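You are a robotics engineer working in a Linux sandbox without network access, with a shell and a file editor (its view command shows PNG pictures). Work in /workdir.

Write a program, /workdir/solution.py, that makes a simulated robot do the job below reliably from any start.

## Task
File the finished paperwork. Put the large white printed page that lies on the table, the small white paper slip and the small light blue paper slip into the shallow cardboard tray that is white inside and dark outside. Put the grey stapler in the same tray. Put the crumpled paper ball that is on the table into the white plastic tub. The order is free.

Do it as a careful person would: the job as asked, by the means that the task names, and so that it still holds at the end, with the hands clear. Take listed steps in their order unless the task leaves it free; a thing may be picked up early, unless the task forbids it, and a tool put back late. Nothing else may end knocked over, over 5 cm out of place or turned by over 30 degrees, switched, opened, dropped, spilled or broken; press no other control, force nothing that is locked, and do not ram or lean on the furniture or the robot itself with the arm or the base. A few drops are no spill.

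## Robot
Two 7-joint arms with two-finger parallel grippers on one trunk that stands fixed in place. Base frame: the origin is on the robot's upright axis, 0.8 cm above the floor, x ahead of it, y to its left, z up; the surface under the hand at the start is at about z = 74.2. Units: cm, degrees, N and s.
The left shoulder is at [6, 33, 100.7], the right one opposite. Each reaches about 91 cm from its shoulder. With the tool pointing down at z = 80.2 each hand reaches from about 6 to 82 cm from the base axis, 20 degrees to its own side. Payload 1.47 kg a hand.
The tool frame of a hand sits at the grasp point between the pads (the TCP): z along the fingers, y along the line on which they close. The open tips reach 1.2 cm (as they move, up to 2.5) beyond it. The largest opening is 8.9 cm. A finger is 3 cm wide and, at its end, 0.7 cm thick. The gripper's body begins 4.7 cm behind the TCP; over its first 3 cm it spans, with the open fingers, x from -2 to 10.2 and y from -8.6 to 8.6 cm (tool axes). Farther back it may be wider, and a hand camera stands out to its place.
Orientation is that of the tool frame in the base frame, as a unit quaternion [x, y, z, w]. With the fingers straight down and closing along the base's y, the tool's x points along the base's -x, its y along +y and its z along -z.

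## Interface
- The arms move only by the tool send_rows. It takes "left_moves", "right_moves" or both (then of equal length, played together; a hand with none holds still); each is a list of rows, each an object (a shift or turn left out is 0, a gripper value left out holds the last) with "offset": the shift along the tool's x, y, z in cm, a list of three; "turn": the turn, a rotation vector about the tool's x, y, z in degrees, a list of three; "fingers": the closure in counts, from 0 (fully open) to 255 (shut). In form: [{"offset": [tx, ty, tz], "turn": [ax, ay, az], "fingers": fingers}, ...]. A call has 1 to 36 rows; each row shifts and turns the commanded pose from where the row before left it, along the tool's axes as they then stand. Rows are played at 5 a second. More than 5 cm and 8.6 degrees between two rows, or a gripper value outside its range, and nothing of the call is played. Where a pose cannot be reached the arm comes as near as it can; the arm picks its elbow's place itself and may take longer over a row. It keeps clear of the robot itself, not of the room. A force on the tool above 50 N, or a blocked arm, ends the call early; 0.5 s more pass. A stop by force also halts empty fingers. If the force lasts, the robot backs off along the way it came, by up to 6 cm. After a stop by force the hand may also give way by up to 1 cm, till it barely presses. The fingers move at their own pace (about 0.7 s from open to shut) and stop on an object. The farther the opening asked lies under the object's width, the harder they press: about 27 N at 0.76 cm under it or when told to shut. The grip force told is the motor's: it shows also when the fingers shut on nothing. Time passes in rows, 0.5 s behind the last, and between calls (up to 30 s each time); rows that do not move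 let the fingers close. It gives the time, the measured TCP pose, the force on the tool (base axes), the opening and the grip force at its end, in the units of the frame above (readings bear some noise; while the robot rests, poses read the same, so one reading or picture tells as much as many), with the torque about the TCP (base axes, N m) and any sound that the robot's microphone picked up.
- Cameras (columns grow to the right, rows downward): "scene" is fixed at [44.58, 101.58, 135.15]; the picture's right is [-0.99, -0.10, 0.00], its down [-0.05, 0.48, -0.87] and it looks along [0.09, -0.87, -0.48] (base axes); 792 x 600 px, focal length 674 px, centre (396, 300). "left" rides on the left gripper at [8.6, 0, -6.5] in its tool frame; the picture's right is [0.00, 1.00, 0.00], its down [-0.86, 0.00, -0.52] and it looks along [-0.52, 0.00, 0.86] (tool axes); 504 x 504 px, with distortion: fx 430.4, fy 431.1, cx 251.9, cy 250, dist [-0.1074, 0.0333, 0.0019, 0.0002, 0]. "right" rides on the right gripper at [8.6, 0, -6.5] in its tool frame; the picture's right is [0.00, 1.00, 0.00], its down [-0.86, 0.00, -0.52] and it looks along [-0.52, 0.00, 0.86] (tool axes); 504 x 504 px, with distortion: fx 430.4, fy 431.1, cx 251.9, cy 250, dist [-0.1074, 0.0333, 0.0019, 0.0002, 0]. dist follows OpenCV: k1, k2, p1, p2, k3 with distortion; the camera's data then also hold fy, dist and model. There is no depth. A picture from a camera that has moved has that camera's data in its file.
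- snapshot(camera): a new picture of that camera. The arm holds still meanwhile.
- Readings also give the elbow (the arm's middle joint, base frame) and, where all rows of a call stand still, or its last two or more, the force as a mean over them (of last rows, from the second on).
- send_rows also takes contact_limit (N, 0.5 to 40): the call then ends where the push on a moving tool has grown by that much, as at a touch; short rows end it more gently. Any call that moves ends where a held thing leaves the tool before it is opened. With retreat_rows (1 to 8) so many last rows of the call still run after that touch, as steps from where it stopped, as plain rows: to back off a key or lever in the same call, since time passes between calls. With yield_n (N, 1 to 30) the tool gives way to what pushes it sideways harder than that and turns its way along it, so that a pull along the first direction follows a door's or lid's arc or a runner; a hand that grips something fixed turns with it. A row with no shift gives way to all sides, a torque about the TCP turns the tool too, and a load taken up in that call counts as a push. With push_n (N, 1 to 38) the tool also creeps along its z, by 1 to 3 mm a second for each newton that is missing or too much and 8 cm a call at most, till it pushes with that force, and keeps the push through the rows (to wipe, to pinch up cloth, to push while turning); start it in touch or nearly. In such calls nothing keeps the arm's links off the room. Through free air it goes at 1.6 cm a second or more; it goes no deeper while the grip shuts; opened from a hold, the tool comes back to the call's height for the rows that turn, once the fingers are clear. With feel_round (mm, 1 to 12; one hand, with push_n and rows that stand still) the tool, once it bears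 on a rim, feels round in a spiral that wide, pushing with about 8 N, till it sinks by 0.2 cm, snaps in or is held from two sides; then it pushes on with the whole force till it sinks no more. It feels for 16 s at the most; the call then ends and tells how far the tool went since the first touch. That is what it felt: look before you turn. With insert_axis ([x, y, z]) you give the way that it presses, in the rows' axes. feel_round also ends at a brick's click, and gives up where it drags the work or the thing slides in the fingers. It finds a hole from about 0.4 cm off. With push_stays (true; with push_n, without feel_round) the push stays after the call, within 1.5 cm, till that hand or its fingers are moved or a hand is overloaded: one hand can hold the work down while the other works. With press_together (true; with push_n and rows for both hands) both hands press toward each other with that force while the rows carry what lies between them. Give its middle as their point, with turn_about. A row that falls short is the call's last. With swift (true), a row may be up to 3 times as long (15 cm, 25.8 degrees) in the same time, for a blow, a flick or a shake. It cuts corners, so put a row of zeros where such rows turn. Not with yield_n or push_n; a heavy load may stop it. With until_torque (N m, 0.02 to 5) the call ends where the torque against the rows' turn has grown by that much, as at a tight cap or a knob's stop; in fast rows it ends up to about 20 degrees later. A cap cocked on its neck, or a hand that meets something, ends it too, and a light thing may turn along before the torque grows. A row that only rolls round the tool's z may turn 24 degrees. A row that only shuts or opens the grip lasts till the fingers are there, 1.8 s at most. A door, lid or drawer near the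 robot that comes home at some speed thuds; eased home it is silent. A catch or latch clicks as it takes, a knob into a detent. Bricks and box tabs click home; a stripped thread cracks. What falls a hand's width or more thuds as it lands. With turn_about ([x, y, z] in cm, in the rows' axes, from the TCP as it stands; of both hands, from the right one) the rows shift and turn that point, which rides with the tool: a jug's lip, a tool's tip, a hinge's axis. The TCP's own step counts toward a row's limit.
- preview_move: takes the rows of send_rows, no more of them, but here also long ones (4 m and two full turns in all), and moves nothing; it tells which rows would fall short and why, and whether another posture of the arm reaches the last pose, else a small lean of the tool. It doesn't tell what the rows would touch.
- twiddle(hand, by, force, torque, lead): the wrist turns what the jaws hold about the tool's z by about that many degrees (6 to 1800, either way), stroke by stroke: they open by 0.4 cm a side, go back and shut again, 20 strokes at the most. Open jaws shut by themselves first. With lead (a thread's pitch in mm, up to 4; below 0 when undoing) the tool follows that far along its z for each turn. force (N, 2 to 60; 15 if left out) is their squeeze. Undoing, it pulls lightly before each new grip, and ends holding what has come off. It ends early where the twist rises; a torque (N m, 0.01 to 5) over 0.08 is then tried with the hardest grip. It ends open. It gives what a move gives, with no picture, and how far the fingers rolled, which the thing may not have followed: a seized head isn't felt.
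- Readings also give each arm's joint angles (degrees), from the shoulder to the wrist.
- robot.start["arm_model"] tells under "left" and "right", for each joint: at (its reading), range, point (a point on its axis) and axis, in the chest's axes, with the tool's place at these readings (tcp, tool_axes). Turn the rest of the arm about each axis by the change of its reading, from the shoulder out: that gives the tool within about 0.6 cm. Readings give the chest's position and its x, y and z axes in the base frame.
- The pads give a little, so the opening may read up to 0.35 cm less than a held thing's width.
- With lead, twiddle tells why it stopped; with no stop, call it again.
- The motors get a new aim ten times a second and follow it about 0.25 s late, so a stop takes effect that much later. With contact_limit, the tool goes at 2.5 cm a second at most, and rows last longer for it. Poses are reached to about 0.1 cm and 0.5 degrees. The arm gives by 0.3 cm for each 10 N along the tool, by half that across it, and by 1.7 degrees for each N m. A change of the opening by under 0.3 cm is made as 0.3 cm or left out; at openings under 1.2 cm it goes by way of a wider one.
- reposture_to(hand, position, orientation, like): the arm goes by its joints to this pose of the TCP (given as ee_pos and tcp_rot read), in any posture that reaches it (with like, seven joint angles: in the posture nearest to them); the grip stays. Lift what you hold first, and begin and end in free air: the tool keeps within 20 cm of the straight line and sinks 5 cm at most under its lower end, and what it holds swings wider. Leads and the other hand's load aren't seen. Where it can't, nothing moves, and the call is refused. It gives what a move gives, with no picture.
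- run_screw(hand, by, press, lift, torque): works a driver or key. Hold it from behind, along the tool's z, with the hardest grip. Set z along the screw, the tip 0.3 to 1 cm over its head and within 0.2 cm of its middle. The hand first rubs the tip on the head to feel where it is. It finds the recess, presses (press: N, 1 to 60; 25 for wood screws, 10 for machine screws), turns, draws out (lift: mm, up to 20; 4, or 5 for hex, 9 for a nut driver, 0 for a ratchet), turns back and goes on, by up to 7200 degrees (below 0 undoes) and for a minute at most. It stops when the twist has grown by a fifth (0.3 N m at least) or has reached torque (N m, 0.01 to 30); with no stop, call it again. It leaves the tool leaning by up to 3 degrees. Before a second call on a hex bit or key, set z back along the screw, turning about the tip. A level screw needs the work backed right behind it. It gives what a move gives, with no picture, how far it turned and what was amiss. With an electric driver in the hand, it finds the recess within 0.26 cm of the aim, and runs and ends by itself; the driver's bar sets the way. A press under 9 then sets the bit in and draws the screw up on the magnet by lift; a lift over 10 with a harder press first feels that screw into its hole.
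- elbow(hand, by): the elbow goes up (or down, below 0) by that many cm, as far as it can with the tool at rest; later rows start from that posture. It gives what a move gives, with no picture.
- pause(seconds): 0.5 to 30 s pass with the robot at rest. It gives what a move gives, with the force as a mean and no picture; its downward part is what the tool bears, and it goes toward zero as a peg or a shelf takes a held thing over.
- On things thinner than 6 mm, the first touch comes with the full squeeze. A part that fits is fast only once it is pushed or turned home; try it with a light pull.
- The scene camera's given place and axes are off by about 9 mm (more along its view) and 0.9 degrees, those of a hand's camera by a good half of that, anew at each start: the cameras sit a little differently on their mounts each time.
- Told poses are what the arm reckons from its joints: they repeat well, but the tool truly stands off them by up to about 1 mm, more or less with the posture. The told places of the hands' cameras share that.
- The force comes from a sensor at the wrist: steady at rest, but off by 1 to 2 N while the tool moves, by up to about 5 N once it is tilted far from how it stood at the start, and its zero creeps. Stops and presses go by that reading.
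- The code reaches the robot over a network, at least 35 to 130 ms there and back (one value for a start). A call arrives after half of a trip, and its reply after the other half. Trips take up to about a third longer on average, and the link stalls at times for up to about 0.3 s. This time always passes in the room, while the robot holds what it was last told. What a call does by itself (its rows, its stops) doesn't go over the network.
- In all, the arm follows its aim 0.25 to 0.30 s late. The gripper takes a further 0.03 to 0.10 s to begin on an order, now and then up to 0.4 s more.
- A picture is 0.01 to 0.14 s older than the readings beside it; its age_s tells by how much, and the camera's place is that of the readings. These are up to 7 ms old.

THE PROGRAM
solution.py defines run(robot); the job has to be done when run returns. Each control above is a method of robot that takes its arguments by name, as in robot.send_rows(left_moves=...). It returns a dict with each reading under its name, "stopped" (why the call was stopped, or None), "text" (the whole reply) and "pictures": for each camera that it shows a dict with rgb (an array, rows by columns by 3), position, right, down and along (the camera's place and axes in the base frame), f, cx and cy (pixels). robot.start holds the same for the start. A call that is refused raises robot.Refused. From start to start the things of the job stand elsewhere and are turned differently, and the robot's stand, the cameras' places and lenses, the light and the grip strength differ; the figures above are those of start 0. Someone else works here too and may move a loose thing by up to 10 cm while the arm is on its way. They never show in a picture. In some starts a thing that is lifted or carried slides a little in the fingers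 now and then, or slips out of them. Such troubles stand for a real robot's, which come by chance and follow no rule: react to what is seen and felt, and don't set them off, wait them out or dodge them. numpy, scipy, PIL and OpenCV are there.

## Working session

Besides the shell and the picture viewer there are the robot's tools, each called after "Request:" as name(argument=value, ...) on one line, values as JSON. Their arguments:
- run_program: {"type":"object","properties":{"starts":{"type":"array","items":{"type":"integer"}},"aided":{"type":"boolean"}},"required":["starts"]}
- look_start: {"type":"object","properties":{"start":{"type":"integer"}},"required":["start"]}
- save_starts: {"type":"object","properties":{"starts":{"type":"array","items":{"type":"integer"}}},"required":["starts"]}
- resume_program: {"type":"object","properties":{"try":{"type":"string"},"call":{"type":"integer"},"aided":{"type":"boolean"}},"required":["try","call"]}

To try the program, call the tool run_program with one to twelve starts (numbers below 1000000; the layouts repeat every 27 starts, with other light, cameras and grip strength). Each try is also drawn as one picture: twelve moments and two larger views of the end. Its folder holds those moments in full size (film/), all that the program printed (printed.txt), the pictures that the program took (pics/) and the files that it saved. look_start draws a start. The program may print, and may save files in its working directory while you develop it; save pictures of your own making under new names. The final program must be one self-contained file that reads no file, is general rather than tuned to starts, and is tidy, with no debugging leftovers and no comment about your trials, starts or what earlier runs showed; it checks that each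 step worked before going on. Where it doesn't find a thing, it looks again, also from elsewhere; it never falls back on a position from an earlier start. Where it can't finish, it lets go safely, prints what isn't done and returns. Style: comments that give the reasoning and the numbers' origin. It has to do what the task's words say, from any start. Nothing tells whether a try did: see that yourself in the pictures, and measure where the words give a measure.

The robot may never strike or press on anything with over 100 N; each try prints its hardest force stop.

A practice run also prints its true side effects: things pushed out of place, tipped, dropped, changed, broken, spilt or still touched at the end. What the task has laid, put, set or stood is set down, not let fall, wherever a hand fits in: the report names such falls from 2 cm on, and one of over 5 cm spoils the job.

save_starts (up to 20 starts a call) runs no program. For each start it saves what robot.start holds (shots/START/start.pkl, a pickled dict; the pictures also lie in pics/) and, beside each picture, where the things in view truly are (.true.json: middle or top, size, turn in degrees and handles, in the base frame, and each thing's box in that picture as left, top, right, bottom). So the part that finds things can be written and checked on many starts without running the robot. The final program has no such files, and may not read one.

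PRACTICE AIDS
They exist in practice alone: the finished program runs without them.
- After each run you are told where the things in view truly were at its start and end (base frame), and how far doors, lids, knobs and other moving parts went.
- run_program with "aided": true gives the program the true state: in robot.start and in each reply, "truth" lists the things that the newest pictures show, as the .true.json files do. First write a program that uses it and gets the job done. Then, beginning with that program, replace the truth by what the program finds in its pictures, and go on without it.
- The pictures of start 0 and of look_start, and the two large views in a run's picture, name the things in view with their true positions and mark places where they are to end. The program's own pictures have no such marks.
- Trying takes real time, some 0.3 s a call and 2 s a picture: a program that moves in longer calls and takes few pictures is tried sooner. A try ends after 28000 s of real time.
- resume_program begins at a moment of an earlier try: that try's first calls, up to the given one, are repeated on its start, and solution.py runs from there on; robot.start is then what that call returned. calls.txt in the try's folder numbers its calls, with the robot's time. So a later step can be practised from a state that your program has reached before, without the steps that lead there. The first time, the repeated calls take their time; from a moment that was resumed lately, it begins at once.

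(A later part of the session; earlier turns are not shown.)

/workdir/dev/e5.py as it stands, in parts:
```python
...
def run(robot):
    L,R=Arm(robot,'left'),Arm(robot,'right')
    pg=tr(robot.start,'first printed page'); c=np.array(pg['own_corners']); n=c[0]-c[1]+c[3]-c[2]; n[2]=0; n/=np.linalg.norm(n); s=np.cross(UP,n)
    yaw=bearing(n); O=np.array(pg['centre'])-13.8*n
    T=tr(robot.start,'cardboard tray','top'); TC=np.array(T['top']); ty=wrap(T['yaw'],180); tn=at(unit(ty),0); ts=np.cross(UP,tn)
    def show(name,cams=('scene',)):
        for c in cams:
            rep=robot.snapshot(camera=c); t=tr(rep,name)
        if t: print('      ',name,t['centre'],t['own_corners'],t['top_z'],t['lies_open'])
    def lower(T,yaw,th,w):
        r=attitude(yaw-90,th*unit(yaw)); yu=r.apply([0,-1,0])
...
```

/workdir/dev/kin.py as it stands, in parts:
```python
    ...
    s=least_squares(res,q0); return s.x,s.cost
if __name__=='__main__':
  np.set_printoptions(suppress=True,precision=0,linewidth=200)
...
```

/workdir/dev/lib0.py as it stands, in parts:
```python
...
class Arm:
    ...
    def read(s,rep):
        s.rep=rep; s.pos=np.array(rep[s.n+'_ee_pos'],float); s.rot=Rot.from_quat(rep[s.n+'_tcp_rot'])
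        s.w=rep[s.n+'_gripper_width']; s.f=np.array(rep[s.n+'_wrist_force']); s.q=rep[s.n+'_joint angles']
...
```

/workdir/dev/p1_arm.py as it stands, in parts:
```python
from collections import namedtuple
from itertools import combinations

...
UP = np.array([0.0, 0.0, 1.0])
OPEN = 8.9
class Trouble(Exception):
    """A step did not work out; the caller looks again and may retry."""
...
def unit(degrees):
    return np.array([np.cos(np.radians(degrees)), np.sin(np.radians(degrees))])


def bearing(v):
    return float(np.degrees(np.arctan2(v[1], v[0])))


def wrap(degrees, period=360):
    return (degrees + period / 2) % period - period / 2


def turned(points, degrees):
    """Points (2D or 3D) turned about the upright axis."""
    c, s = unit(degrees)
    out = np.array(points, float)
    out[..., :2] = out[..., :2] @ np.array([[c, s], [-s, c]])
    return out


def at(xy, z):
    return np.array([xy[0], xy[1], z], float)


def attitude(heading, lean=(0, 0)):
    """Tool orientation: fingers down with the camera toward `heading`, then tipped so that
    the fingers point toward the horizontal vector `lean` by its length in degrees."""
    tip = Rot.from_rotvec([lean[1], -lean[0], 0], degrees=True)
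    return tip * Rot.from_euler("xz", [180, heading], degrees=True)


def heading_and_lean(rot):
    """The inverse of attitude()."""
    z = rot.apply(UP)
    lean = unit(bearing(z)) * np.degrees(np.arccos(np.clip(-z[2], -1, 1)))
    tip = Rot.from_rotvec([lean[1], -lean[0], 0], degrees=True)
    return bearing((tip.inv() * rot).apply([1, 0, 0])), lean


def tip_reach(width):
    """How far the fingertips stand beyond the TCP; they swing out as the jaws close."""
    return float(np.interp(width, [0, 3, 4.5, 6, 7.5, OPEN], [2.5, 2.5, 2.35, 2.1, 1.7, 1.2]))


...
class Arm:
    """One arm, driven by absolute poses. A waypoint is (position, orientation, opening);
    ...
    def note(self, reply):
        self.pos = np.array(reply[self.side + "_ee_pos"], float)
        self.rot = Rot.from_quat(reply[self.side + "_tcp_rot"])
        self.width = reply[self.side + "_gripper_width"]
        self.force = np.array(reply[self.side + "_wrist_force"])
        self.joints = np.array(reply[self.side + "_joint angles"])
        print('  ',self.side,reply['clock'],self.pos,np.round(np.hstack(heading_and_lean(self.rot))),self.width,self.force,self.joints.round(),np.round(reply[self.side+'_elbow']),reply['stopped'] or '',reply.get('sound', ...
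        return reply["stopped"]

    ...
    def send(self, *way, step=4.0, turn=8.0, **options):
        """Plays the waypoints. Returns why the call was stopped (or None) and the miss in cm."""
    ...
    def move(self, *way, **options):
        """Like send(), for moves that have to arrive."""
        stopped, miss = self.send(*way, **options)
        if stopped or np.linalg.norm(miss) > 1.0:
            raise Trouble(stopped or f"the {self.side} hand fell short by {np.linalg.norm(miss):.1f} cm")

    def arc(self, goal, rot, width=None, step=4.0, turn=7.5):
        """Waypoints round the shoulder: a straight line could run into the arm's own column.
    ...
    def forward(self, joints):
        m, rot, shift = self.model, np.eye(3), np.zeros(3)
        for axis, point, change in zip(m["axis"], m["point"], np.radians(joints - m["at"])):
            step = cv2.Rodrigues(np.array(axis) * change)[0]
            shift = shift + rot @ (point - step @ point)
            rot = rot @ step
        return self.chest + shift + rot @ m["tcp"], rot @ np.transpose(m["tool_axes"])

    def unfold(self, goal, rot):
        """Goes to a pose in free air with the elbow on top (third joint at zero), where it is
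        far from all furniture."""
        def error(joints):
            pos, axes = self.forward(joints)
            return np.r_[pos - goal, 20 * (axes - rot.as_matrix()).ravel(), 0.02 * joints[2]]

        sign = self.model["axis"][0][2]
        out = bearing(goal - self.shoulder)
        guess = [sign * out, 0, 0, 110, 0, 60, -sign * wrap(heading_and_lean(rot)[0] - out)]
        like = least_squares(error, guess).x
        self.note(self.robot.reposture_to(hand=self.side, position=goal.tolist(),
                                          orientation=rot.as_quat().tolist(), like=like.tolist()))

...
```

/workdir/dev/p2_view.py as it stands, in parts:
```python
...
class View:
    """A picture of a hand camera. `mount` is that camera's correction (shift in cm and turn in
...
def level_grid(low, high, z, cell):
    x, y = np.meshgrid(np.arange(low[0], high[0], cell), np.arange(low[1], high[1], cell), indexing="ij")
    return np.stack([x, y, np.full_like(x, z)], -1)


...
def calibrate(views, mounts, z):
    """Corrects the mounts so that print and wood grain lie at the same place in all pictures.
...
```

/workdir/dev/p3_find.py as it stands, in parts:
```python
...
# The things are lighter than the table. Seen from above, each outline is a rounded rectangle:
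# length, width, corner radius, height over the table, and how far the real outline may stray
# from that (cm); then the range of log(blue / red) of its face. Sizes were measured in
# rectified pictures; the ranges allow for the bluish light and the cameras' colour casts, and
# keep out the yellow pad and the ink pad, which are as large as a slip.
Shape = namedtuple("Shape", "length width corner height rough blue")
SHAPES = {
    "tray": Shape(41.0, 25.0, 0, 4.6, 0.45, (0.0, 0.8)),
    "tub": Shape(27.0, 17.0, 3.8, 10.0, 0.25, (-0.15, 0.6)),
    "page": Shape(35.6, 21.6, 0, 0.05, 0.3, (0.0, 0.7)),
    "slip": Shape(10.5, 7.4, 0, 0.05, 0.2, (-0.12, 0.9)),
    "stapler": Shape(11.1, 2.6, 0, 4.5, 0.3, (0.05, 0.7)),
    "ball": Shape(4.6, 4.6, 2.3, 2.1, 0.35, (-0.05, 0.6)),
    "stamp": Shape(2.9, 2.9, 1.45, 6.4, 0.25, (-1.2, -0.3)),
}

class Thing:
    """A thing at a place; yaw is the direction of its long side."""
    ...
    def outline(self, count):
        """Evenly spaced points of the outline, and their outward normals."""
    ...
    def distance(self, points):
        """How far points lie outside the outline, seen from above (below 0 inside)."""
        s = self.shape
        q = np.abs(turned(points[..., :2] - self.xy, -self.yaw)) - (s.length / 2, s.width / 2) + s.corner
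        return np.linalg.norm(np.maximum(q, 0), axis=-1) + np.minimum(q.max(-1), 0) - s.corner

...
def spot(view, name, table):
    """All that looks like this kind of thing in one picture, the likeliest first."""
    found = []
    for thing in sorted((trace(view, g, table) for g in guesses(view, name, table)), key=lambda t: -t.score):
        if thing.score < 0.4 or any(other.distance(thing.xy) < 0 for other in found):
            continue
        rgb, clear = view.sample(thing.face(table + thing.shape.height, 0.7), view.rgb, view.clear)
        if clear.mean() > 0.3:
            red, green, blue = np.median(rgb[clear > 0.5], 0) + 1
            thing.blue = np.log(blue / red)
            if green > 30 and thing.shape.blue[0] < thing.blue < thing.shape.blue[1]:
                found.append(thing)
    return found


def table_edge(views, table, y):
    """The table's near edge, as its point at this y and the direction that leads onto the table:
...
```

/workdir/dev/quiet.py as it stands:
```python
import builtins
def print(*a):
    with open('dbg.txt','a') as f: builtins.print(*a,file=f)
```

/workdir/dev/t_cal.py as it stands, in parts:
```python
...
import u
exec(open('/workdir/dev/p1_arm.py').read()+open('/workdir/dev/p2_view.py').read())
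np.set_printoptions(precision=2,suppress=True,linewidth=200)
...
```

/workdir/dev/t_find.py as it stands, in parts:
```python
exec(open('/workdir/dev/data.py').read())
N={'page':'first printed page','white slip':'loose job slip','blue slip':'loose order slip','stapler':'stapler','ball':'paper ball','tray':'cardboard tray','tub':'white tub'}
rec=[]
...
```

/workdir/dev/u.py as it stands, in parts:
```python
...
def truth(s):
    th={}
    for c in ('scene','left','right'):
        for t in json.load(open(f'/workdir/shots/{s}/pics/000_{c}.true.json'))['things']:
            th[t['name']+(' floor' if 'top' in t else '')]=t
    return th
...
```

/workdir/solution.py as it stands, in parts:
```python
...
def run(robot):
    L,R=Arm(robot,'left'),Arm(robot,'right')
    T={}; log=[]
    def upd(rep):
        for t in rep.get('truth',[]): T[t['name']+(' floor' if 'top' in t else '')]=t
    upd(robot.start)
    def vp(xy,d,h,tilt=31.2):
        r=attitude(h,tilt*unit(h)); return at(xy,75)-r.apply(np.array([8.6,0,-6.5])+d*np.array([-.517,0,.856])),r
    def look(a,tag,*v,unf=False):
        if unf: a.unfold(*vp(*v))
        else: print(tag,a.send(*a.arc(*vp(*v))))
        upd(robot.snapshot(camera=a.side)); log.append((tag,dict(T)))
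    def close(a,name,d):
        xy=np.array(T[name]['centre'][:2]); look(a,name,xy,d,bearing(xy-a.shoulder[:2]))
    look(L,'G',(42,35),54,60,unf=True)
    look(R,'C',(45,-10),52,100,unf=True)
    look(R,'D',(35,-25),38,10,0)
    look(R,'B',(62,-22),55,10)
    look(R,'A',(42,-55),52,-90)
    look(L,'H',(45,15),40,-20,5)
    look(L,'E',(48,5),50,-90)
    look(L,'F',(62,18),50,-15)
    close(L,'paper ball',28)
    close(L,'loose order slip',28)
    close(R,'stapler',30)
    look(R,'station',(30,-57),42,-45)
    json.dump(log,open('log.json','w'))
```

View /workdir/dev/m0.jpg

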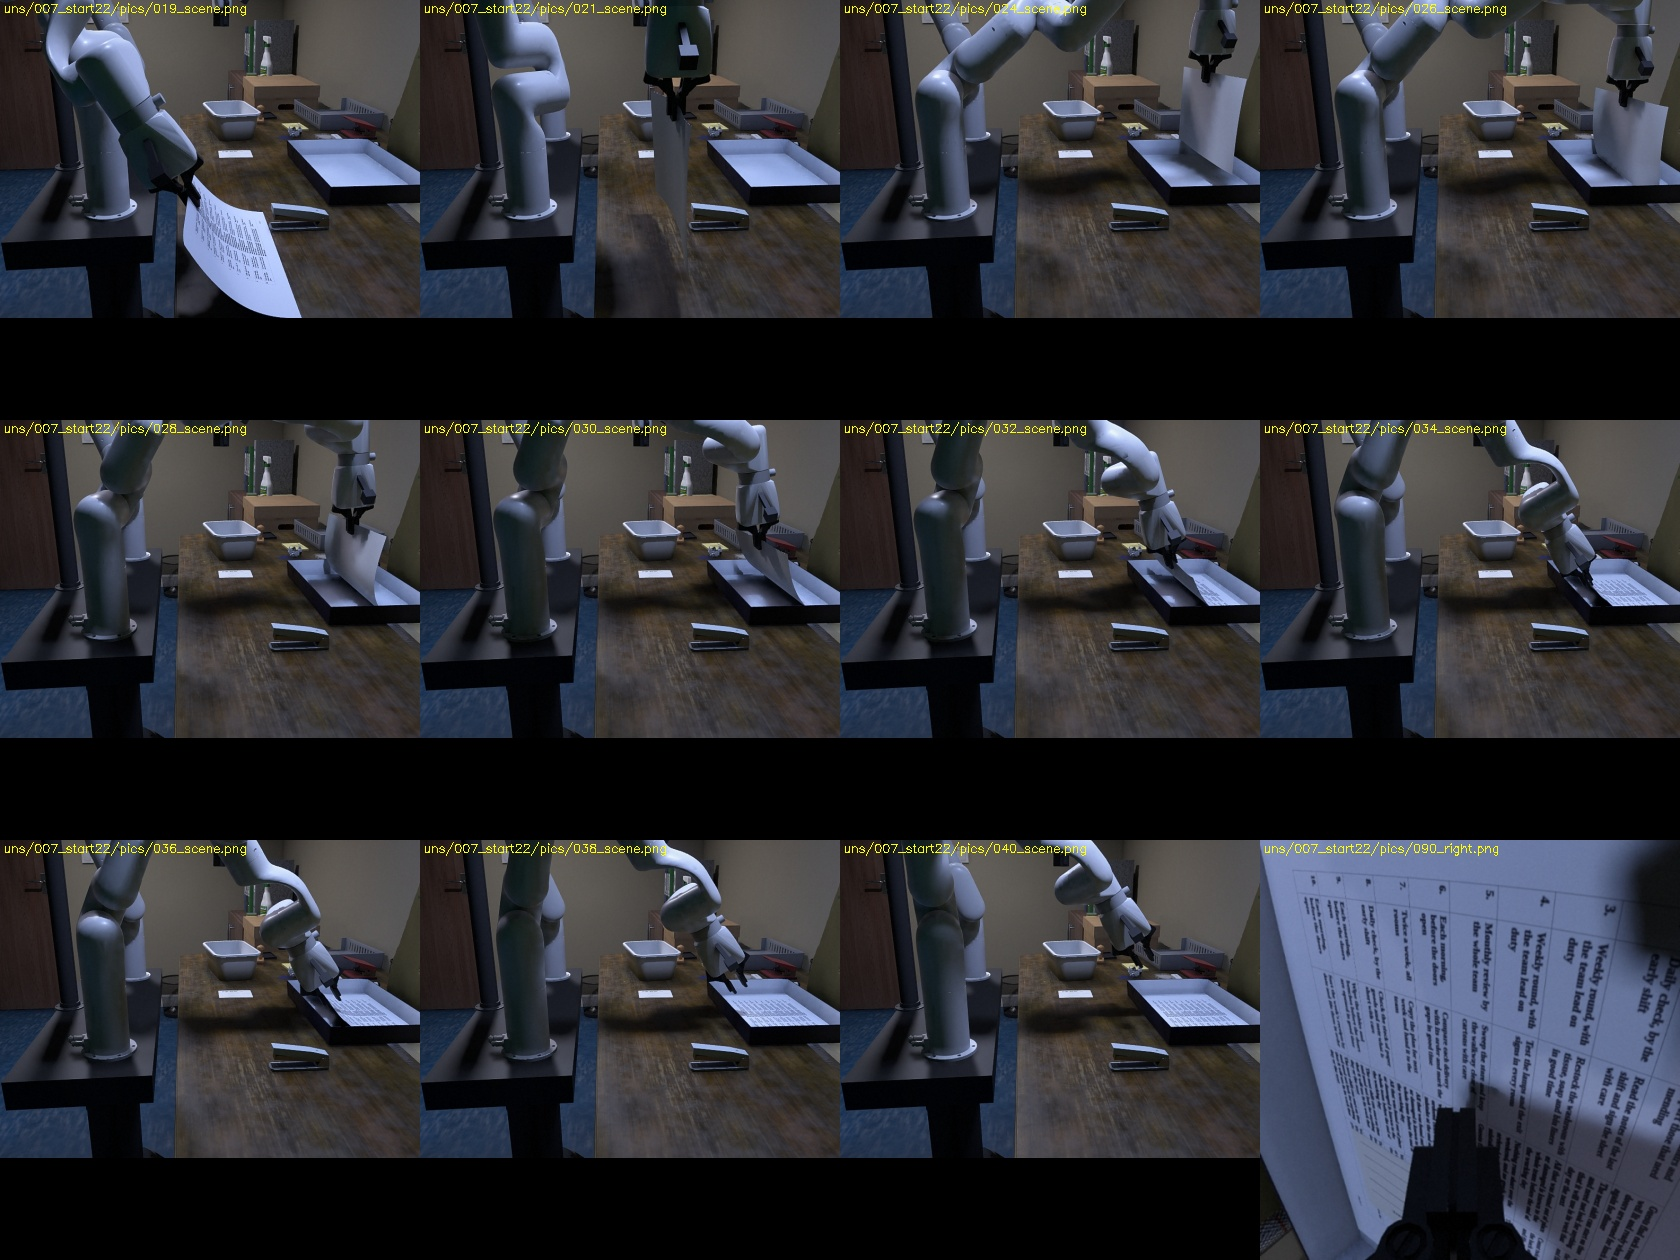

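```bash
cd /workdir && python3 - <<'E'
s=open('dev/p3_find.py').read()
s=s.replace('''    "stamp": Shape(2.9, 2.9, 1.45, 6.4, 0.25, (-1.2, -0.3)),\n''','')
s=s.replace('''            thing.blue = np.log(blue / red)
            if green > 30 and thing.shape.blue[0] < thing.blue < thing.shape.blue[1]:''','''            if green > 30 and thing.shape.blue[0] < np.log(blue / red) < thing.shape.blue[1]:''')
open('dev/p3_find.py','w').write(s)
s=open('dev/p1_arm.py').read()
s=s[:s.index('    def unfold(')]+'''    def posture(self, goal, rot):
        """The joint angles for a pose with the elbow on top (third joint at zero), where it is
        far from all furniture; None if that is out of reach or near the end of a joint."""
        def error(joints):
            pos, axes = self.forward(joints)
            return np.r_[pos - goal, 20 * (axes - rot.as_matrix()).ravel(), 0.05 * joints[2]]

        sign = self.model["axis"][0][2]
        out = bearing(goal - self.shoulder)
        guess = [sign * out, 0, 0, 110, 0, 60, -sign * wrap(heading_and_lean(rot)[0] - out)]
        fit = least_squares(error, guess, max_nfev=25)
        low, high = np.transpose(self.model["range"])
        return fit.x if fit.cost < 0.005 and np.all((low + 4 < fit.x) & (fit.x < high - 4)) else None

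    def first_easy(self, poses):
        """The first of the poses that is in reach without stretching the elbow or straightening
        the wrist (there the arm swings about)."""
        for pose in poses:
            joints = self.posture(*pose[:2])
            if joints is not None and joints[3] > 50 and joints[5] > 12:
                return pose
        raise Trouble(f"a place is out of the {self.side} hand's reach")

    def travel(self, goal, rot, width=None):
        """Takes the empty hand to a pose in free air, and the elbow back on top if it has wandered."""
        stopped, miss = self.send(*self.arc(goal, rot, width))
        if stopped:
            raise Trouble(stopped)
        if np.linalg.norm(miss) > 0.5 or abs(self.joints[2]) > 25 or self.joints[5] < 0:
            like = self.posture(goal, rot)
            self.note(self.robot.reposture_to(hand=self.side, position=goal.tolist(),
                                              orientation=rot.as_quat().tolist(),
                                              like=(self.joints if like is None else like).tolist()))

    def grip(self, width):
        self.send((None, None, width), (None,))

    def outward(self, xy):
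        return bearing(xy[:2] - self.shoulder[:2])

    def stretch(self, xy):
        return np.linalg.norm(xy[..., :2] - self.shoulder[:2], axis=-1)
'''
open('dev/p1_arm.py','w').write(s)
E
cat > dev/p4_plan.py <<'E'


# --------------------------------------------------------------------------- planning

def hand_hull(width):
    """Points round fingers, knuckles, body and camera, in the tool frame."""
    tip, half = tip_reach(width), width / 2
    z = np.linspace(tip, -14, 12)
    levels = [-14, -9, tip - 7.5, tip - 4.5, tip]
    x = np.interp(z, levels, [3.7, 2.5, 2, 1.5, 1.5])
    y = np.interp(z, levels, [5.2, 5.2 + 0.5 * half, 5.5 + 0.7 * half, half + 1.3, half + 0.7])
    rings = [np.column_stack([i * x, j * y, z]) for i in (-1, 1) for j in (-1, -0.4, 0.4, 1)]
    return np.vstack(rings + [list(product((6.8, 10.4), (-1.8, 1.8), (-4.4, -8.5)))])


def clearance(points, things):
    """How far points (z counted from the table) keep from the things that stand up."""
    gaps = [np.maximum(t.distance(points), points[..., 2] - t.shape.top) for t in things if t.shape.top > 1]
    return np.min(gaps + [np.full(points.shape[:-1], 99.0)], 0)


def plan_slide(paper, goal, things, hull, twists, allowed):
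    """The cheapest way to slide a paper to the Thing `goal`, as rows of (x, y, twist).

    `goal.frame` is the direction onto the table; the paper never comes nearer to the edge than at
    the goal. `hull` is the hand, from the paper's middle. allowed(points, twist) tells where the
    arm can follow. The search runs on a 1 cm grid with one layer for each of the twists.
    """
    start = turned(paper.xy - goal.xy, -goal.frame)
    low = np.floor([min(0, start[0] + 0.5), min(0, start[1]) - 10])
    grid = turned(level_grid(low, np.maximum(start, 0) + 12, 0, 1.0), goal.frame) + at(goal.xy, 0)
    rim = paper.outline(24)[0] - paper.xy
    cost, left = np.zeros((len(twists), *grid.shape[:2])), np.full((len(twists), *grid.shape[:2]), 1e9)
    for k, twist in enumerate(twists):
        sheet = Thing(paper.name, (0, 0), paper.yaw + twist)
        gap = clearance(grid[:, :, None] + turned(hull, twist), things).min(2)
        for thing in things:
            gap = np.minimum(gap, thing.distance(grid[:, :, None, :2] + turned(rim, twist)).min(2))
            gap = np.minimum(gap, sheet.distance(thing.outline(24)[0] - grid[:, :, None, :2]).min(2))
        cost[k] = 2 * np.maximum(3 - gap, 0) ** 2 + 1000 * ~allowed(grid, twist)
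        if abs(wrap(sheet.yaw - goal.yaw, 180)) < 1 or len(twists) == 1:
            left[k, int(-low[0]), int(-low[1])] = 0
    steps = np.linalg.norm(np.mgrid[-1:2, -1:2, -1:2], axis=0)
    steps[1, 1, 1] = 1e9
    for _ in range(sum(cost.shape)):
        left = np.minimum(left, cost + ndimage.grey_erosion(left, structure=-steps, mode="constant", cval=1e9))
    left = np.pad(left, 1, constant_values=1e10)
    cells = [np.r_[np.abs(twists).argmin(), np.round(start - low)].astype(int)]
    while left[tuple(cells[-1] + 1)] > 0:
        k, i, j = cells[-1]
        cells.append(cells[-1] - 1 + np.unravel_index((left[k:k + 3, i:i + 3, j:j + 3] + steps).argmin(), steps.shape))
    way = np.array([(*paper.xy, 0)] + [(*grid[i, j, :2], twists[k]) for k, i, j in cells[1:] or cells])
    way[1:-1] = (way[:-2] + way[1:-1] + way[2:]) / 3
    return way
E
cat > dev/p5_job.py <<'E'


# --------------------------------------------------------------------------- the job

# Views that cover the desk from several sides: arm, aim, distance, heading, tilt.
SURVEY = [("right", (45, -10), 52, 100, 31), ("right", (35, -25), 38, 10, 0), ("right", (66, -22), 55, 10, 31),
          ("right", (40, -58), 52, -90, 25), ("left", (42, 35), 54, 60, 31), ("left", (45, 15), 40, -20, 5),
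          ("left", (48, 5), 50, -90, 31), ("left", (62, 18), 50, -15, 31)]
HOVER = 13.0        # fingertips this high pass over the tub, the tallest thing within reach
STATION_Y = -57.0   # right of the robot's base plate (y > -45), the hand has room below the table's edge
OVERHANG = {"page": 3.9, "slip": 3.3}   # enough for a finger; the paper's middle stays well on the table


def edge_grip(tip, direction, tilt, width):
    """The waypoint for a hand that leans toward `direction` with one finger above the other,
    and has the inner edge of the lower fingertip at `tip`."""
    rot = attitude(direction - 90, tilt * unit(direction))
    return tip - rot.apply([0, width / 2, tip_reach(width)]), rot, width


def standing(xy, z, rot, width, depth):
    """The TCP of a hand whose lowest corner is at z, with the point `depth` beyond the TCP over xy."""
    return at(xy - rot.apply(depth * UP)[:2], z - rot.apply(hand_hull(width))[:, 2].min())


class Desk:
    def __init__(self, robot):
        self.robot = robot
        self.left, self.right = Arm(robot, "left"), Arm(robot, "right")
        self.mounts = {"left": np.zeros(6), "right": np.zeros(6)}
        self.arm = None
        self.table = 75.0   # a guess, till the first survey has measured it
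        self.station = self.inward = None
        self.things = []
        self.todo = ["ball", "page", "slip", "slip", "stapler"]

    # ------------------------------------------------------------------ looking

    def use(self, arm):
        """One arm works at a time; the other waits high up on its own side."""
        if arm is not self.arm:
            other = self.left if arm is self.right else self.right
            side = np.sign(other.shoulder[1])
            other.travel(np.array([38, 48 * side, 118]), attitude(25 * side), OPEN)
            self.arm = arm
        return arm

    def snap(self):
        side = self.arm.side
        return View(self.robot.snapshot(camera=side)["pictures"][side], self.mounts[side])

    def view_pose(self, xy, distance, heading, tilt):
        """Puts xy a little above the picture's middle, away from the fingers. That ray is
        upright when the tool tilts by 25 degrees."""
        rot = attitude(heading, tilt * unit(heading))
        return at(xy, self.table) - rot.apply(np.array([8.6, 0, -6.5]) + distance * np.array([-0.42, 0, 0.91])), rot

    def look(self, xy, distance, aside=0):
        arm = self.arm
        if arm.stretch(xy) > 78:
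            arm = self.use(min(self.left, self.right, key=lambda a: a.stretch(xy)))
        arm.travel(*arm.first_easy(self.view_pose(xy, distance, arm.outward(xy) + turn, tilt)
                                   for tilt in (25, 5, 45) for turn in (aside, 0, 90)), OPEN)
        return self.snap()

    def lies_free(self, thing):
        """Whether it is on the table, and not just a part of something larger."""
        return (thing.xy - self.station) @ unit(self.inward) > 0 and not any(
            t.shape.length * t.shape.width > thing.shape.length * thing.shape.width and t.distance(thing.xy) < 0
            for t in self.things)

    def survey(self):
        views = []
        for side, *aim in sorted(SURVEY, key=lambda v: self.arm is not getattr(self, v[0])):
            self.use(getattr(self, side)).travel(*self.view_pose(*aim), OPEN)
            views.append(self.snap())
        if self.station is None:
            self.table = calibrate(views, list(self.mounts.values()), self.table)
            self.station, self.inward = table_edge(views, self.table, STATION_Y)
            print('table',self.table,self.station,self.inward,self.mounts,calibrate.dbg[0],np.median(calibrate.dbg[1]),table_edge.dbg)  #DBG
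        self.things = []
        for name in SHAPES:
            found = sorted((t for view in views for t in spot(view, name, self.table)), key=lambda t: -t.score)
            for _ in range((self.todo + ["tray", "tub"]).count(name)):
                found = [t for t in found if self.lies_free(t) and all(o.distance(t.xy) > 0 for o in self.things)]
                self.things += found[:1]
        print('survey',*[f'{t.name} {t.xy.round(1)} {t.yaw:.0f} {t.score:.2f};' for t in self.things])  #DBG

    def known(self, name):
        """The thing of this kind as last seen (of two slips, the one nearer the station)."""
        return min((t for t in self.things if t.name == name), default=None,
                   key=lambda t: np.linalg.norm(t.xy - self.station))

    def others(self, thing):
        return [t for t in self.things if t is not thing]

    def recognise(self, view, thing):
        """Brings the thing's place up to date if the picture shows it clearly."""
        twins = [t for t in self.others(thing) if t.name == thing.name]
        for seen in spot(view, thing.name, self.table):
            print('   seen',seen.name,seen.xy.round(2),round(seen.yaw,1),round(seen.score,2))  #DBG
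            if seen.score > 0.6 and self.lies_free(seen) and all(t.distance(seen.xy) > -2 for t in twins):
                thing.xy, thing.yaw, thing.view = seen.xy, thing.yaw + wrap(seen.yaw - thing.yaw, 180), view
                return True
        return False

    def find(self, name):
        """Looks at a thing from above; failing that from higher up and another side, then all over."""
        for again in (False, True):
            if again or not self.things:
                self.survey()
            thing = self.known(name)
            near = 30 if SHAPES[name].length < 20 else 52
            if thing and any(self.recognise(self.look(thing.xy, *how), thing) for how in ((near, 0), (50, 70))):
                return thing
        raise Trouble(f"the {name} was not found")

    def hover(self, thing, plan):
        """Goes over the place of work and looks once more, as someone may have moved the thing.
        plan(thing) gives the arm, its waypoint at the thing and anything else; the last plan is returned."""
        for _ in range(4):
            arm, (pos, rot, width), *rest = plan(thing)
            self.use(arm).travel(pos + HOVER * UP, rot, OPEN)
            before = Thing(thing.name, thing.xy, thing.yaw)
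            if thing.name != "page" and not self.recognise(self.snap(), thing):
                raise Trouble(f"the {thing.name} is no longer under the hand")
            if np.abs(before.distance(thing.outline(16)[0])).max() < 0.7:
                return arm, (pos + at(thing.xy - before.xy, 0), rot, width), *rest
        raise Trouble(f"the {thing.name} doesn't stay in place")

    # ------------------------------------------------------------------ ball and stapler

    def plan_grip(self, thing):
        """The grip with the most room round the hand. The ball is taken with the camera's side
        raised, above stamp and pen pot; the stapler by its base, right down at the table."""
        ball = thing.name == "ball"
        arm = self.left if ball else self.right
        out, width, grips = arm.outward(thing.xy), 8.0 if ball else 6.5, []
        for turn in np.arange(-105, 106, 15) if ball else [wrap(thing.yaw - out, 180)]:
            for tilt in (15, 30, 0) if ball else (0, 15):
                rot = attitude(out + turn, tilt * unit(out + turn))
                pos = standing(thing.xy, 0.3, rot, 3.0, 1.0)
                room = clearance(pos + rot.apply(hand_hull(width)), self.others(thing)).min()
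                grips.append((abs(turn) / 200 - min(room, 2.5), (pos + self.table * UP, rot, width)))
        return arm, arm.first_easy(grip for _, grip in sorted(grips, key=lambda g: g[0]))

    def pick(self, thing, height):
        arm, (pos, rot, width) = self.hover(thing, self.plan_grip)
        arm.move((pos + 6.5 * UP, rot, width), step=2)
        arm.move((pos,), step=0.5, contact_limit=6)
        arm.grip(0)
        if not 2 < arm.width < 6:
            raise Trouble(f"the fingers missed the {thing.name}")
        arm.move((pos + UP,), (pos + height * UP,), step=1.5)
        return pos, rot

    def carry(self, thing, pos, rot):
        try:
            self.arm.move(*self.arm.arc(pos, rot, step=2.5, turn=5))
        finally:
            thing.xy = self.arm.pos[:2]
        if self.arm.width < 0.05:
            raise Trouble(f"the {thing.name} slipped out")

    def set_down(self, thing, pos, rot):
        """The descent ends at a touch, in case the thing has slid down in the fingers."""
        arm, above = self.arm, at(pos, self.arm.pos[2])
        self.carry(thing, above, rot)
        arm.send((pos,), step=0.4, contact_limit=5)
        if arm.pos[2] > pos[2] + 2:
            raise Trouble(f"something is in the way of the {thing.name}")
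        arm.grip(arm.width + 1.6)
        arm.move((at(pos, self.table + HOVER + 3),), step=1.5)

    def bin_ball(self):
        arm = self.use(self.left)
        tub, ball = self.find("tub"), self.find("ball")
        # The hand fits in the tub with the jaws along it. The more it leans, the farther the
        # camera stays from the rim, and the nearer the middle the ball may go.
        poses = []
        for tilt, back in ((24, 0), (12, 2.3), (0, 3.8)):
            for heading in sorted((tub.yaw + 90, tub.yaw - 90), key=lambda h: abs(wrap(h - arm.outward(tub.xy)))):
                rot = attitude(heading, tilt * unit(heading))
                poses.append((standing(tub.xy - back * unit(heading), self.table + 1.0, rot, 3.0, 1.0), rot))
        pose = arm.first_easy(poses)
        self.pick(ball, HOVER)
        self.set_down(ball, *pose)
        return ball, tub

    def move_stapler(self, stapler, places, rise):
        """Sets it down, lengthwise from the table's edge, on the first of the places in reach."""
        pos, rot = self.pick(stapler, 8)
        turn = wrap(self.inward - stapler.yaw, 180)
        offset = turned(pos - at(stapler.xy, 0), turn)
        rot = Rot.from_euler("z", turn, degrees=True) * rot
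        self.set_down(stapler, *self.arm.first_easy((at(xy, rise) + offset, rot) for xy in places))

    def in_tray(self, tray, across, along):
        """A place in the tray; `across` counts away from the robot, `along` to its left."""
        return tray.xy + turned([across, along], wrap(tray.yaw + 90, 180))

    def file_stapler(self):
        self.use(self.right)
        tray, stapler = self.find("tray"), self.find("stapler")
        self.move_stapler(stapler, [self.in_tray(tray, across, -13) for across in (-1, -3, -4.5)], 0.45)
        return stapler, tray

    # ------------------------------------------------------------------ paper

    def paper_goal(self, paper):
        """The page lies along the edge, as it has to pass the stapler; a slip lies across it."""
        page = paper.name == "page"
        depth = (paper.shape.width if page else paper.shape.length) / 2 - OVERHANG[paper.name]
        goal = Thing(paper.name, self.station + depth * unit(self.inward), self.inward + 90 * page)
        goal.frame = self.inward
        return goal

    def plan_stroke(self, paper):
        """One stroke of two fingertips that takes the paper toward the station."""
        goal, arm, tilt = self.paper_goal(paper), self.right, 0
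        inward = unit(self.inward)
        twists = wrap(goal.yaw - paper.yaw, 15) + 15.0 * np.arange(-8, 9)
        if paper.name == "page":
            width, press, heading = 6.0, 5 * inward, self.inward
        elif np.linalg.norm(paper.xy - goal.xy) < 8:
            width, press, heading = 3.0, 1.5 * inward, self.inward
        else:
            # A long stroke ends short of the edge, for a look before the slip goes out over it.
            # The camera stands out low enough to meet the tub, so it faces the other way.
            width, press, heading = 3.0, np.zeros(2), self.inward - 70
            goal.xy += 5 * inward
        far = arm.stretch(paper.xy) > 67
        if far:
            arm, twists = min(self.left, self.right, key=lambda a: a.stretch(paper.xy)), np.zeros(1)
            if arm.stretch(paper.xy) > 67:
                # Each degree that the fingers lean outward adds 0.4 cm of reach.
                heading, tilt = arm.outward(paper.xy), min((arm.stretch(paper.xy) - 66) / 0.4, 45)
        rot = attitude(heading, tilt * unit(heading))
        hand = standing(press, 0, rot, width, tip_reach(width))

        def allowed(points, twist):
            out = points + turned(hand, twist) - arm.shoulder
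            facing = np.abs(wrap(heading + twist - np.degrees(np.arctan2(out[..., 1], out[..., 0]))))
            return far | (facing < 130) & (np.abs(np.hypot(out[..., 0], out[..., 1]) - 46.5) < 22.5)

        hull = hand + rot.apply(hand_hull(width))
        way = plan_slide(paper, goal, self.others(paper), hull[hull[:, 2] < 11.5], twists, allowed)
        if far:
            way = way[:np.argmax(self.right.stretch(way) < 63) + 1]
        print('   way',way[::4].round(1).tolist(),way[-1])  #DBG
        stroke = [(at(xy, self.table) + turned(hand, twist), Rot.from_euler("z", twist, degrees=True) * rot, width)
                  for *xy, twist in way]
        return arm, stroke[0], stroke[1:], way[-1]

    def slide_out(self, paper):
        """Paper can't be pinched off the table, so it is slid until it stands out over the edge."""
        for _ in range(6):
            goal = self.paper_goal(paper)
            miss = np.abs([*turned(paper.xy - goal.xy, -self.inward), wrap(paper.yaw - goal.yaw, 180)])
            if np.all(miss < (0.6, 2.5, 3 if paper.name == "page" else 8)):
                return
            arm, (pos, rot, width), stroke, end = self.hover(paper, self.plan_stroke)
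            arm.move((pos + 3 * UP, rot, width), step=2.5)
            arm.move((pos + 0.5 * UP,), step=0.5, contact_limit=8)
            # Pads grip paper better than wood does; 4 N are clear of the force sensor's drift.
            arm.send(*[(None,)] * 5, push_n=4)
            sink = (arm.pos[2] - pos[2]) * UP
            print('   sink',sink[2])  #DBG
            try:
                arm.move(*[(p + sink, r) for p, r, _ in stroke], step=1.5, turn=5.1, push_n=4)
            finally:
                paper.xy, paper.yaw = end[:2] + (arm.pos - stroke[-1][0])[:2], paper.yaw + end[2]
            arm.move((arm.pos + 1.5 * UP,), (arm.pos + HOVER * UP,))
            if not self.recognise(self.look(paper.xy, 46) if paper.name == "page" else self.snap(), paper):
                raise Trouble(f"the {paper.name} did not follow the fingers")
        raise Trouble(f"the {paper.name} could not be brought to the table's edge")

    def scoop(self, paper):
        """Passes one finger under the paper's free end and takes it by its faces. Returns how far
        the paper's middle lies beyond the fingertips."""
        arm, page = self.use(self.right), paper.name == "page"
        middle, along = turned(paper.xy - self.station, -self.inward)
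        out = (paper.shape.width if page else paper.shape.length) / 2 - middle

        def tip(inward, height, width, tilt=58):
            """At 58 degrees the wrist stays well above the seats behind the table."""
            xy = self.station + turned([inward, along], self.inward)
            return edge_grip(at(xy, self.table + height), self.inward, tilt, width)

        arm.travel(*tip(-out - 1.2, 12, 5))
        arm.move(tip(-out - 1.2, 2, 5), step=2.5)
        # The finger dives along its own length, so its face doesn't lift the paper on the way.
        arm.move(tip(-out - 1.2, -0.6, 5), tip(-0.7, -0.6 - 0.62 * (out + 0.3), 5), tip(-0.7, 0.8, 5), step=0.8)
        arm.send(*[tip(-0.7, 0.8, width) for width in (4.3, 3.6, 2.9, 2.2, 1.5, 0, 0, 0)])
        if arm.width < 0.05:
            raise Trouble(f"the fingers missed the {paper.name}")
        # The page folds like a tent unless it hangs straight down.
        lift = [(4, 10, 0, 30), (12, 17, 0, 5), (14, 25, 0, 0)] if page else [(4, 14, 0)]
        arm.move(*[tip(*point) for point in lift], step=1.5, turn=4)
        return middle + 0.7

    def file_page(self):
        arm = self.use(self.right)
        page = self.find("page")
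        self.slide_out(page)
        tray = self.find("tray")
        middle = self.scoop(page)
        hang = middle + page.shape.width / 2

        def tip(across, height, tilt, width=0):
            return edge_grip(at(self.in_tray(tray, across, 0), self.table + 0.3 + height),
                             wrap(tray.yaw + 90, 180), tilt, width)

        self.carry(page, *tip(-6, hang + 7, 2)[:2])
        arm.move(tip(-3, hang + 0.5, 4), tip(-9, hang - 2, 8), tip(-10, 12, 12), tip(-middle - 1, 7, 18),
                 tip(-middle, 2.5, 22), step=1, turn=3)
        arm.grip(2.5)
        arm.move(tip(-middle - 4, 6.5, 22, 2.5), step=0.7)
        arm.move(tip(-middle - 6, HOVER + 2, 15, 2.5))
        return page, tray

    def file_slip(self):
        slip = self.find("slip")
        self.slide_out(slip)
        arm = self.use(self.right)
        tray = self.find("tray")
        self.scoop(slip)
        along = 6 if self.todo.count("slip") == 2 else -6

        def tip(across, back, height, width=0):
            return edge_grip(at(self.in_tray(tray, across, along - back), self.table + 0.3 + height),
                             wrap(tray.yaw + 90, 180) + 90, 45, width)

        across = arm.first_easy((*tip(a, 0, 14), a) for a in (0, -2.5, -5))[-1]
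        self.carry(slip, *tip(across, -2, 14)[:2])
        arm.move(tip(across, -2, 5), tip(across, 0, 1.6), step=1)
        arm.grip(2.0)
        arm.move(tip(across, 4, 4.5, 2.0), step=0.7)
        arm.move(tip(across, 6, HOVER + 2, 2.0))
        return slip, tray

    # ------------------------------------------------------------------ the whole

    def work(self):
        steps = {"ball": self.bin_ball, "page": self.file_page, "slip": self.file_slip, "stapler": self.file_stapler}
        self.survey()
        for name in list(self.todo):
            print('=====',name)  #DBG
            thing, box = steps[name]()
            self.things.remove(thing)
            self.todo.remove(name)
            if name in ('ball','stapler'): self.find(box.name)


def run(robot):
    Desk(robot).work()
E
python3 - <<'E'
s=open('/workdir/dev/p3_find.py').read()
s=s.replace('"length width corner height rough blue"','"length width corner height top rough blue"')
for a,b in (("0, 4.6, 0.45","0, 4.6, 4.9, 0.45"),("10.0, 0.25","10.0, 10.0, 0.25"),("0.05, 0.3,","0.05, 0.3, 0.3,"),("0.05, 0.2,","0.05, 0.1, 0.2,"),("4.5, 0.3","4.5, 5.4, 0.3"),("2.1, 0.35","2.1, 4.6, 0.35")):
    assert a in s; s=s.replace(a,b)
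s=s.replace("""# length, width, corner radius, height over the table, and how far the real outline may stray
# from that (cm); then""","""# length, width, corner radius, its height over the table, that of the thing's top, and how far
# the real outline may stray (cm); then""")
open('/workdir/dev/p3_find.py','w').write(s)
s=open('/workdir/dev/p1_arm.py').read()
s=s.replace('import combinations','import combinations, product')
open('/workdir/dev/p1_arm.py','w').write(s)
E
cat > dev/build.sh <<'E'
cd /workdir
cat dev/quiet.py dev/p1_arm.py dev/p2_view.py dev/p3_find.py dev/p4_plan.py dev/p5_job.py $1 > solution.py
python3 -m py_compile solution.py
E
cat > dev/fake.py <<'E'
# a crude stand-in for the robot: ideal motion, pictures drawn from a start's truth
import sys,time; sys.path.insert(0,'/workdir/dev')
import u,builtins
src=open('/workdir/solution.py').read(); exec(src[src.index('from collections'):])
class Fake:
    class Refused(Exception): pass
    def __init__(s,n):
        s.start=u.start(n); s.r={k:v for k,v in s.start.items() if k!='pictures'}; s.calls=0; s.rows=0
    def send_rows(s,left_moves=None,right_moves=None,**o):
        side='left' if left_moves else 'right'; p=np.array(s.r[side+'_ee_pos']); r=Rot.from_quat(s.r[side+'_tcp_rot']); s.calls+=1
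        for row in left_moves or right_moves:
            assert np.linalg.norm(row['offset'])<=5 and np.linalg.norm(row['turn'])<=8.6
            p=p+r.apply(row['offset']); r=r*Rot.from_rotvec(row['turn'],degrees=True); s.rows+=1
            if 'fingers' in row: s.r[side+'_gripper_width']=max(8.9*(1-row['fingers']/255),0) or 3
        s.r[side+'_ee_pos']=p; s.r[side+'_tcp_rot']=r.as_quat()
        a=getattr(s.desk,side); j=a.posture(p,r)
        if j is None or j[5]<8: builtins.print('   HARD',side,sys._getframe(3).f_code.co_name,sys._getframe(3).f_lineno,p.round(),np.hstack(heading_and_lean(r)).round(),j if j is None else j.round())
        return s.r
    def reposture_to(s,**k): s.r[k['hand']+'_joint angles']=k['like']; return s.r
class D(Desk):
    def snap(s): return None
    def recognise(s,v,t): return True
    def survey(s):
        for side,*aim in SURVEY: s.use(getattr(s,side)).travel(*s.view_pose(*aim),OPEN)
        T=u.truth(s.n); tr=T['cardboard tray floor']; t=T['first printed page']; c=np.array(t['own_corners']); yaw=bearing(c[0]-c[1]+c[3]-c[2]); P=np.array(t['centre'][:2])
        O=P-13.8*unit(yaw); s.inward=yaw; s.station=O+unit(yaw+90)*(-57-O[1]); s.table=t['centre'][2]
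        f=lambda n:T[n]['centre'][:2]
        s.things=[Thing('tray',np.array(tr['top'][:2])+turned([-.4,-.85],tr['yaw']),tr['yaw']+90),Thing('tub',f('white tub'),T['white tub']['yaw']),Thing('page',P,yaw+90),Thing('slip',P+turned([3.7,26.1],yaw),yaw),Thing('slip',f('loose order slip'),yaw+91),Thing('ball',f('paper ball'),0),Thing('stapler',P+turned([11.1,-25.9],yaw),yaw)]
if __name__=='__main__':
  if len(sys.argv)>2: print=lambda *a:0
  else: print=lambda *a: a[0]!='  ' and builtins.print(*a)
  for n in map(int,sys.argv[1:]):
    r=Fake(n); d=r.desk=D(r); d.n=n; t=time.time()
    try: d.work()
    except Trouble as e: builtins.print('TROUBLE',e,d.todo)
    builtins.print(n,r.calls,r.rows,round(time.time()-t))
E
sh dev/build.sh && python3 dev/fake.py 6
```

```text
===== ball
===== page
   way [[40.2, -15.2, 0.0], [36.6, -19.1, -15.0], [34.0, -23.4, -15.0], [34.3, -27.4, -15.0], [34.7, -31.3, -15.0], [35.0, -35.3, 0.0], [35.4, -39.3, 0.0], [35.7, -43.3, 0.0], [36.1, -47.3, 0.0], [36.4, -51.3, 15.0], [36.8, -55.2, 10.0]] [ 36.88329206 -56.23926035   0.        ]
   sink 0.5
   HARD right file_page 789 [ 27. -57.  77.] [-85.  58.   5.] None
===== slip
   way [[41.6, 11.1, 0.0], [38.4, 7.1, 0.0], [34.8, 2.8, 0.0], [32.1, -1.4, 0.0], [32.5, -5.4, 0.0], [32.8, -9.4, 0.0], [33.2, -13.4, 0.0], [33.5, -17.4, 0.0], [33.9, -21.4, 0.0], [34.2, -25.4, 0.0], [34.6, -29.3, 0.0], [34.9, -33.3, 0.0], [35.3, -37.3, 0.0], [35.6, -41.3, 0.0], [36.0, -45.3, 0.0], [36.3, -49.3, 0.0], [36.7, -53.2, 0.0]] [ 36.93309974 -56.23487912   0.        ]
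   sink 0.5
   way [[36.9, -56.2, 0.0], [32.9, -56.6, 0.0]] [ 31.95233191 -56.67300222   0.        ]
   sink 0.5
   HARD right file_slip 809 [ 27. -57.  77.] [-85.  58.   5.] None
===== slip
   way [[66.9, 19.6, 0.0], [62.4, 19.3, 0.0], [58.5, 18.3, 0.0], [54.7, 15.6, 0.0], [51.1, 11.3, 0.0]] [50.16441724 10.1799704   0.        ]
   sink 0.5
   way [[50.2, 10.2, 0.0], [46.5, 5.8, -1.0], [44.9, 1.7, -1.0], [42.3, -2.6, -16.0], [38.6, -6.9, -16.0], [37.6, -11.0, -21.0], [37.3, -15.0, -31.0], [37.7, -19.0, -31.0], [37.4, -23.1, -41.0], [37.4, -27.1, -46.0], [37.1, -31.1, -56.0], [37.1, -35.1, -61.0], [36.8, -39.2, -71.0], [36.8, -43.2, -76.0], [36.8, -47.2, -81.0], [36.5, -51.3, -91.0], [36.8, -55.2, -91.0]] [ 36.93309974 -56.23487912 -91.        ]
   sink 0.5
   way [[36.9, -56.2, 0.0], [32.9, -56.6, -0.0]] [ 3.19523319e+01 -5.66730022e+01 -8.88178420e-16]
   sink 0.5
   HARD right file_slip 809 [ 27. -57.  77.] [-85.  58.   5.] None
===== stapler
6 114 1297 5
```

```bash
cd /workdir && python3 - <<'E'
s=open('/workdir/dev/p5_job.py').read()
s=s.replace("""            width, press, heading = 6.0, 5 * inward, self.inward
""","""            width, press, heading = 6.0, 5 * inward, self.inward
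            twist = wrap(goal.yaw - paper.yaw, 180)
            twists = np.linspace(twist, 0, 1 + int(abs(twist) / 7))
""")
open('/workdir/dev/p5_job.py','w').write(s)
E
sh dev/build.sh; cat > /tmp/a.py <<'E'
__name__='x'
exec(open('/workdir/dev/fake.py').read())
print=lambda *a:0
R=Arm(Fake(0),'right')
def ik(a,goal,rot,q3=0):
    def error(j):
        p,ax=a.forward(j); return np.r_[p-goal,20*(ax-rot.as_matrix()).ravel(),0.05*(j[2]-q3)]
    sign=a.model['axis'][0][2]; out=bearing(goal-a.shoulder)
    r=least_squares(error,[sign*out,0,0,110,0,60,-sign*wrap(heading_and_lean(rot)[0]-out)]); return r.x.round(),round(r.cost,2),r.nfev
for x,yaw in ((18,-6),(24,0),(33,5)):
    for y in (-57,-63):
        for h in (12,-3):
            builtins.print(x,y,h,*ik(R,*edge_grip(np.array([x-5*(h>0)-.7,y,75+h]),yaw,58,5)[:2]))
E
python3 /tmp/a.py; grep -n "right" runs/007_start22/printed.txt | sed -n 6,16p | cut -c1-170
```

```text
18 -57 12 [-123.  -24.    0.  164.   50.   81.  -54.] 0.0 13
18 -57 -3 [-106.   12.    0.  162.   77.   59.  -84.] 0.0 19
18 -63 12 [-116.  -13.    0.  154.   55.   76.  -53.] 0.0 7
18 -63 -3 [-103.   17.    0.  153.   77.   60.  -79.] 0.0 10
24 -57 12 [-108.  -26.    0.  165.   56.   76.  -50.] 0.0 10
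24 -57 -3 [-91.  13.  -0. 161.  86.  58. -83.] 0.0 16
24 -63 12 [-104.  -13.    0.  155.   60.   73.  -51.] 0.0 7
24 -63 -3 [-91.  18.   0. 151.  83.  59. -77.] 0.0 9
33 -57 12 [-84. -24.  -0. 165.  69.  65. -46.] 0.0 14
33 -57 -3 [  29.  -62. -105.  159.   70.   -1.  -73.] 14.0 25
33 -63 12 [-85. -11.  -0. 153.  69.  65. -48.] 0.0 10
33 -63 -3 [-74.  21.   0. 146.  93.  56. -74.] 0.0 9
8:   right 19.1 [ 33.85 -57.25  86.39] [-2. -0.  0.] 8.89 [ 0.1  0.  -0.1] [-14. -11. -27. 146.  -8.  44. -33.] [  4. -35. 130.]  
10:   right 22.9 [ 15.03 -56.82  83.75] [-92.  58.  -2.] 2.96 [0.3 1.4 1.4] [-42. -38. -79. 169.  24.  45. -39.] [-10. -25. 124.]  
11:   right 25.9 [ 18.21 -56.92  75.13] [-92.  58.  -2.] 3.2 [-14.8   5.   18.4] [  -4.  -46. -114.  166.   27.   22.  -51.] [-17. -36. 119.]  
12:   right 27.1 [ 19.38 -56.81  76.88] [-92.  58.  -2.] 2.96 [-0.1  1.4  1.1] [  -8.  -45. -106.  169.   29.   22.  -48.] [-16. -35. 120.] stopped in row 4 (right hand):
14:   right 29.1 [ 18.17 -56.86  77.34] [-92.  58.  -2.] 0.16 [0.1 1.5 1.2] [ -12.  -43. -105.  169.   28.   26.  -48.] [-15. -34. 121.]  
16:   right 31.4 [ 23.71 -57.11  87.35] [-92.  30.  -1.] 0.16 [0.2 0.8 0.4] [-45. -39. -27. 171.  20.  33.   8.] [ -6. -24. 126.]  
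18:   right 35.0 [ 34.95 -57.42 102.68] [-92.   0.  -0.] 0.16 [-0.1  0.1  0. ] [-46. -20.   5. 127.   2.  73.  50.] [  3. -29. 130.]  
20:   right 41.2 [ 70.83 -19.65 102.86] [-91.  -0.  -0.] 0.16 [ 0.2 -0.2 -0.3] [  4.  49.  22.  36. -17.  97. 108.] [ 31. -29. 116.]  
22:   right 43.4 [ 70.79 -19.72  96.83] [-91.   0.  -0.] 0.16 [ 0.2 -0.1  0. ] [ -0.  44.  22.  56. -16.  82. 109.] [ 30. -31. 119.]  
24:   right 44.9 [ 67.53 -19.5   94.96] [-91.   5.   0.] 0.16 [ 0.3  0.4 -0.4] [ -7.  31.  27.  82. -16.  66. 112.] [ 25. -33. 123.]  
26:   right 46.9 [ 64.39 -19.63  91.01] [-91.  10.  -0.] 0.16 [ 0.3  0.3 -0.1] [ -9.  23.  26. 102. -17.  49. 115.] [ 22. -33. 126.]  
```

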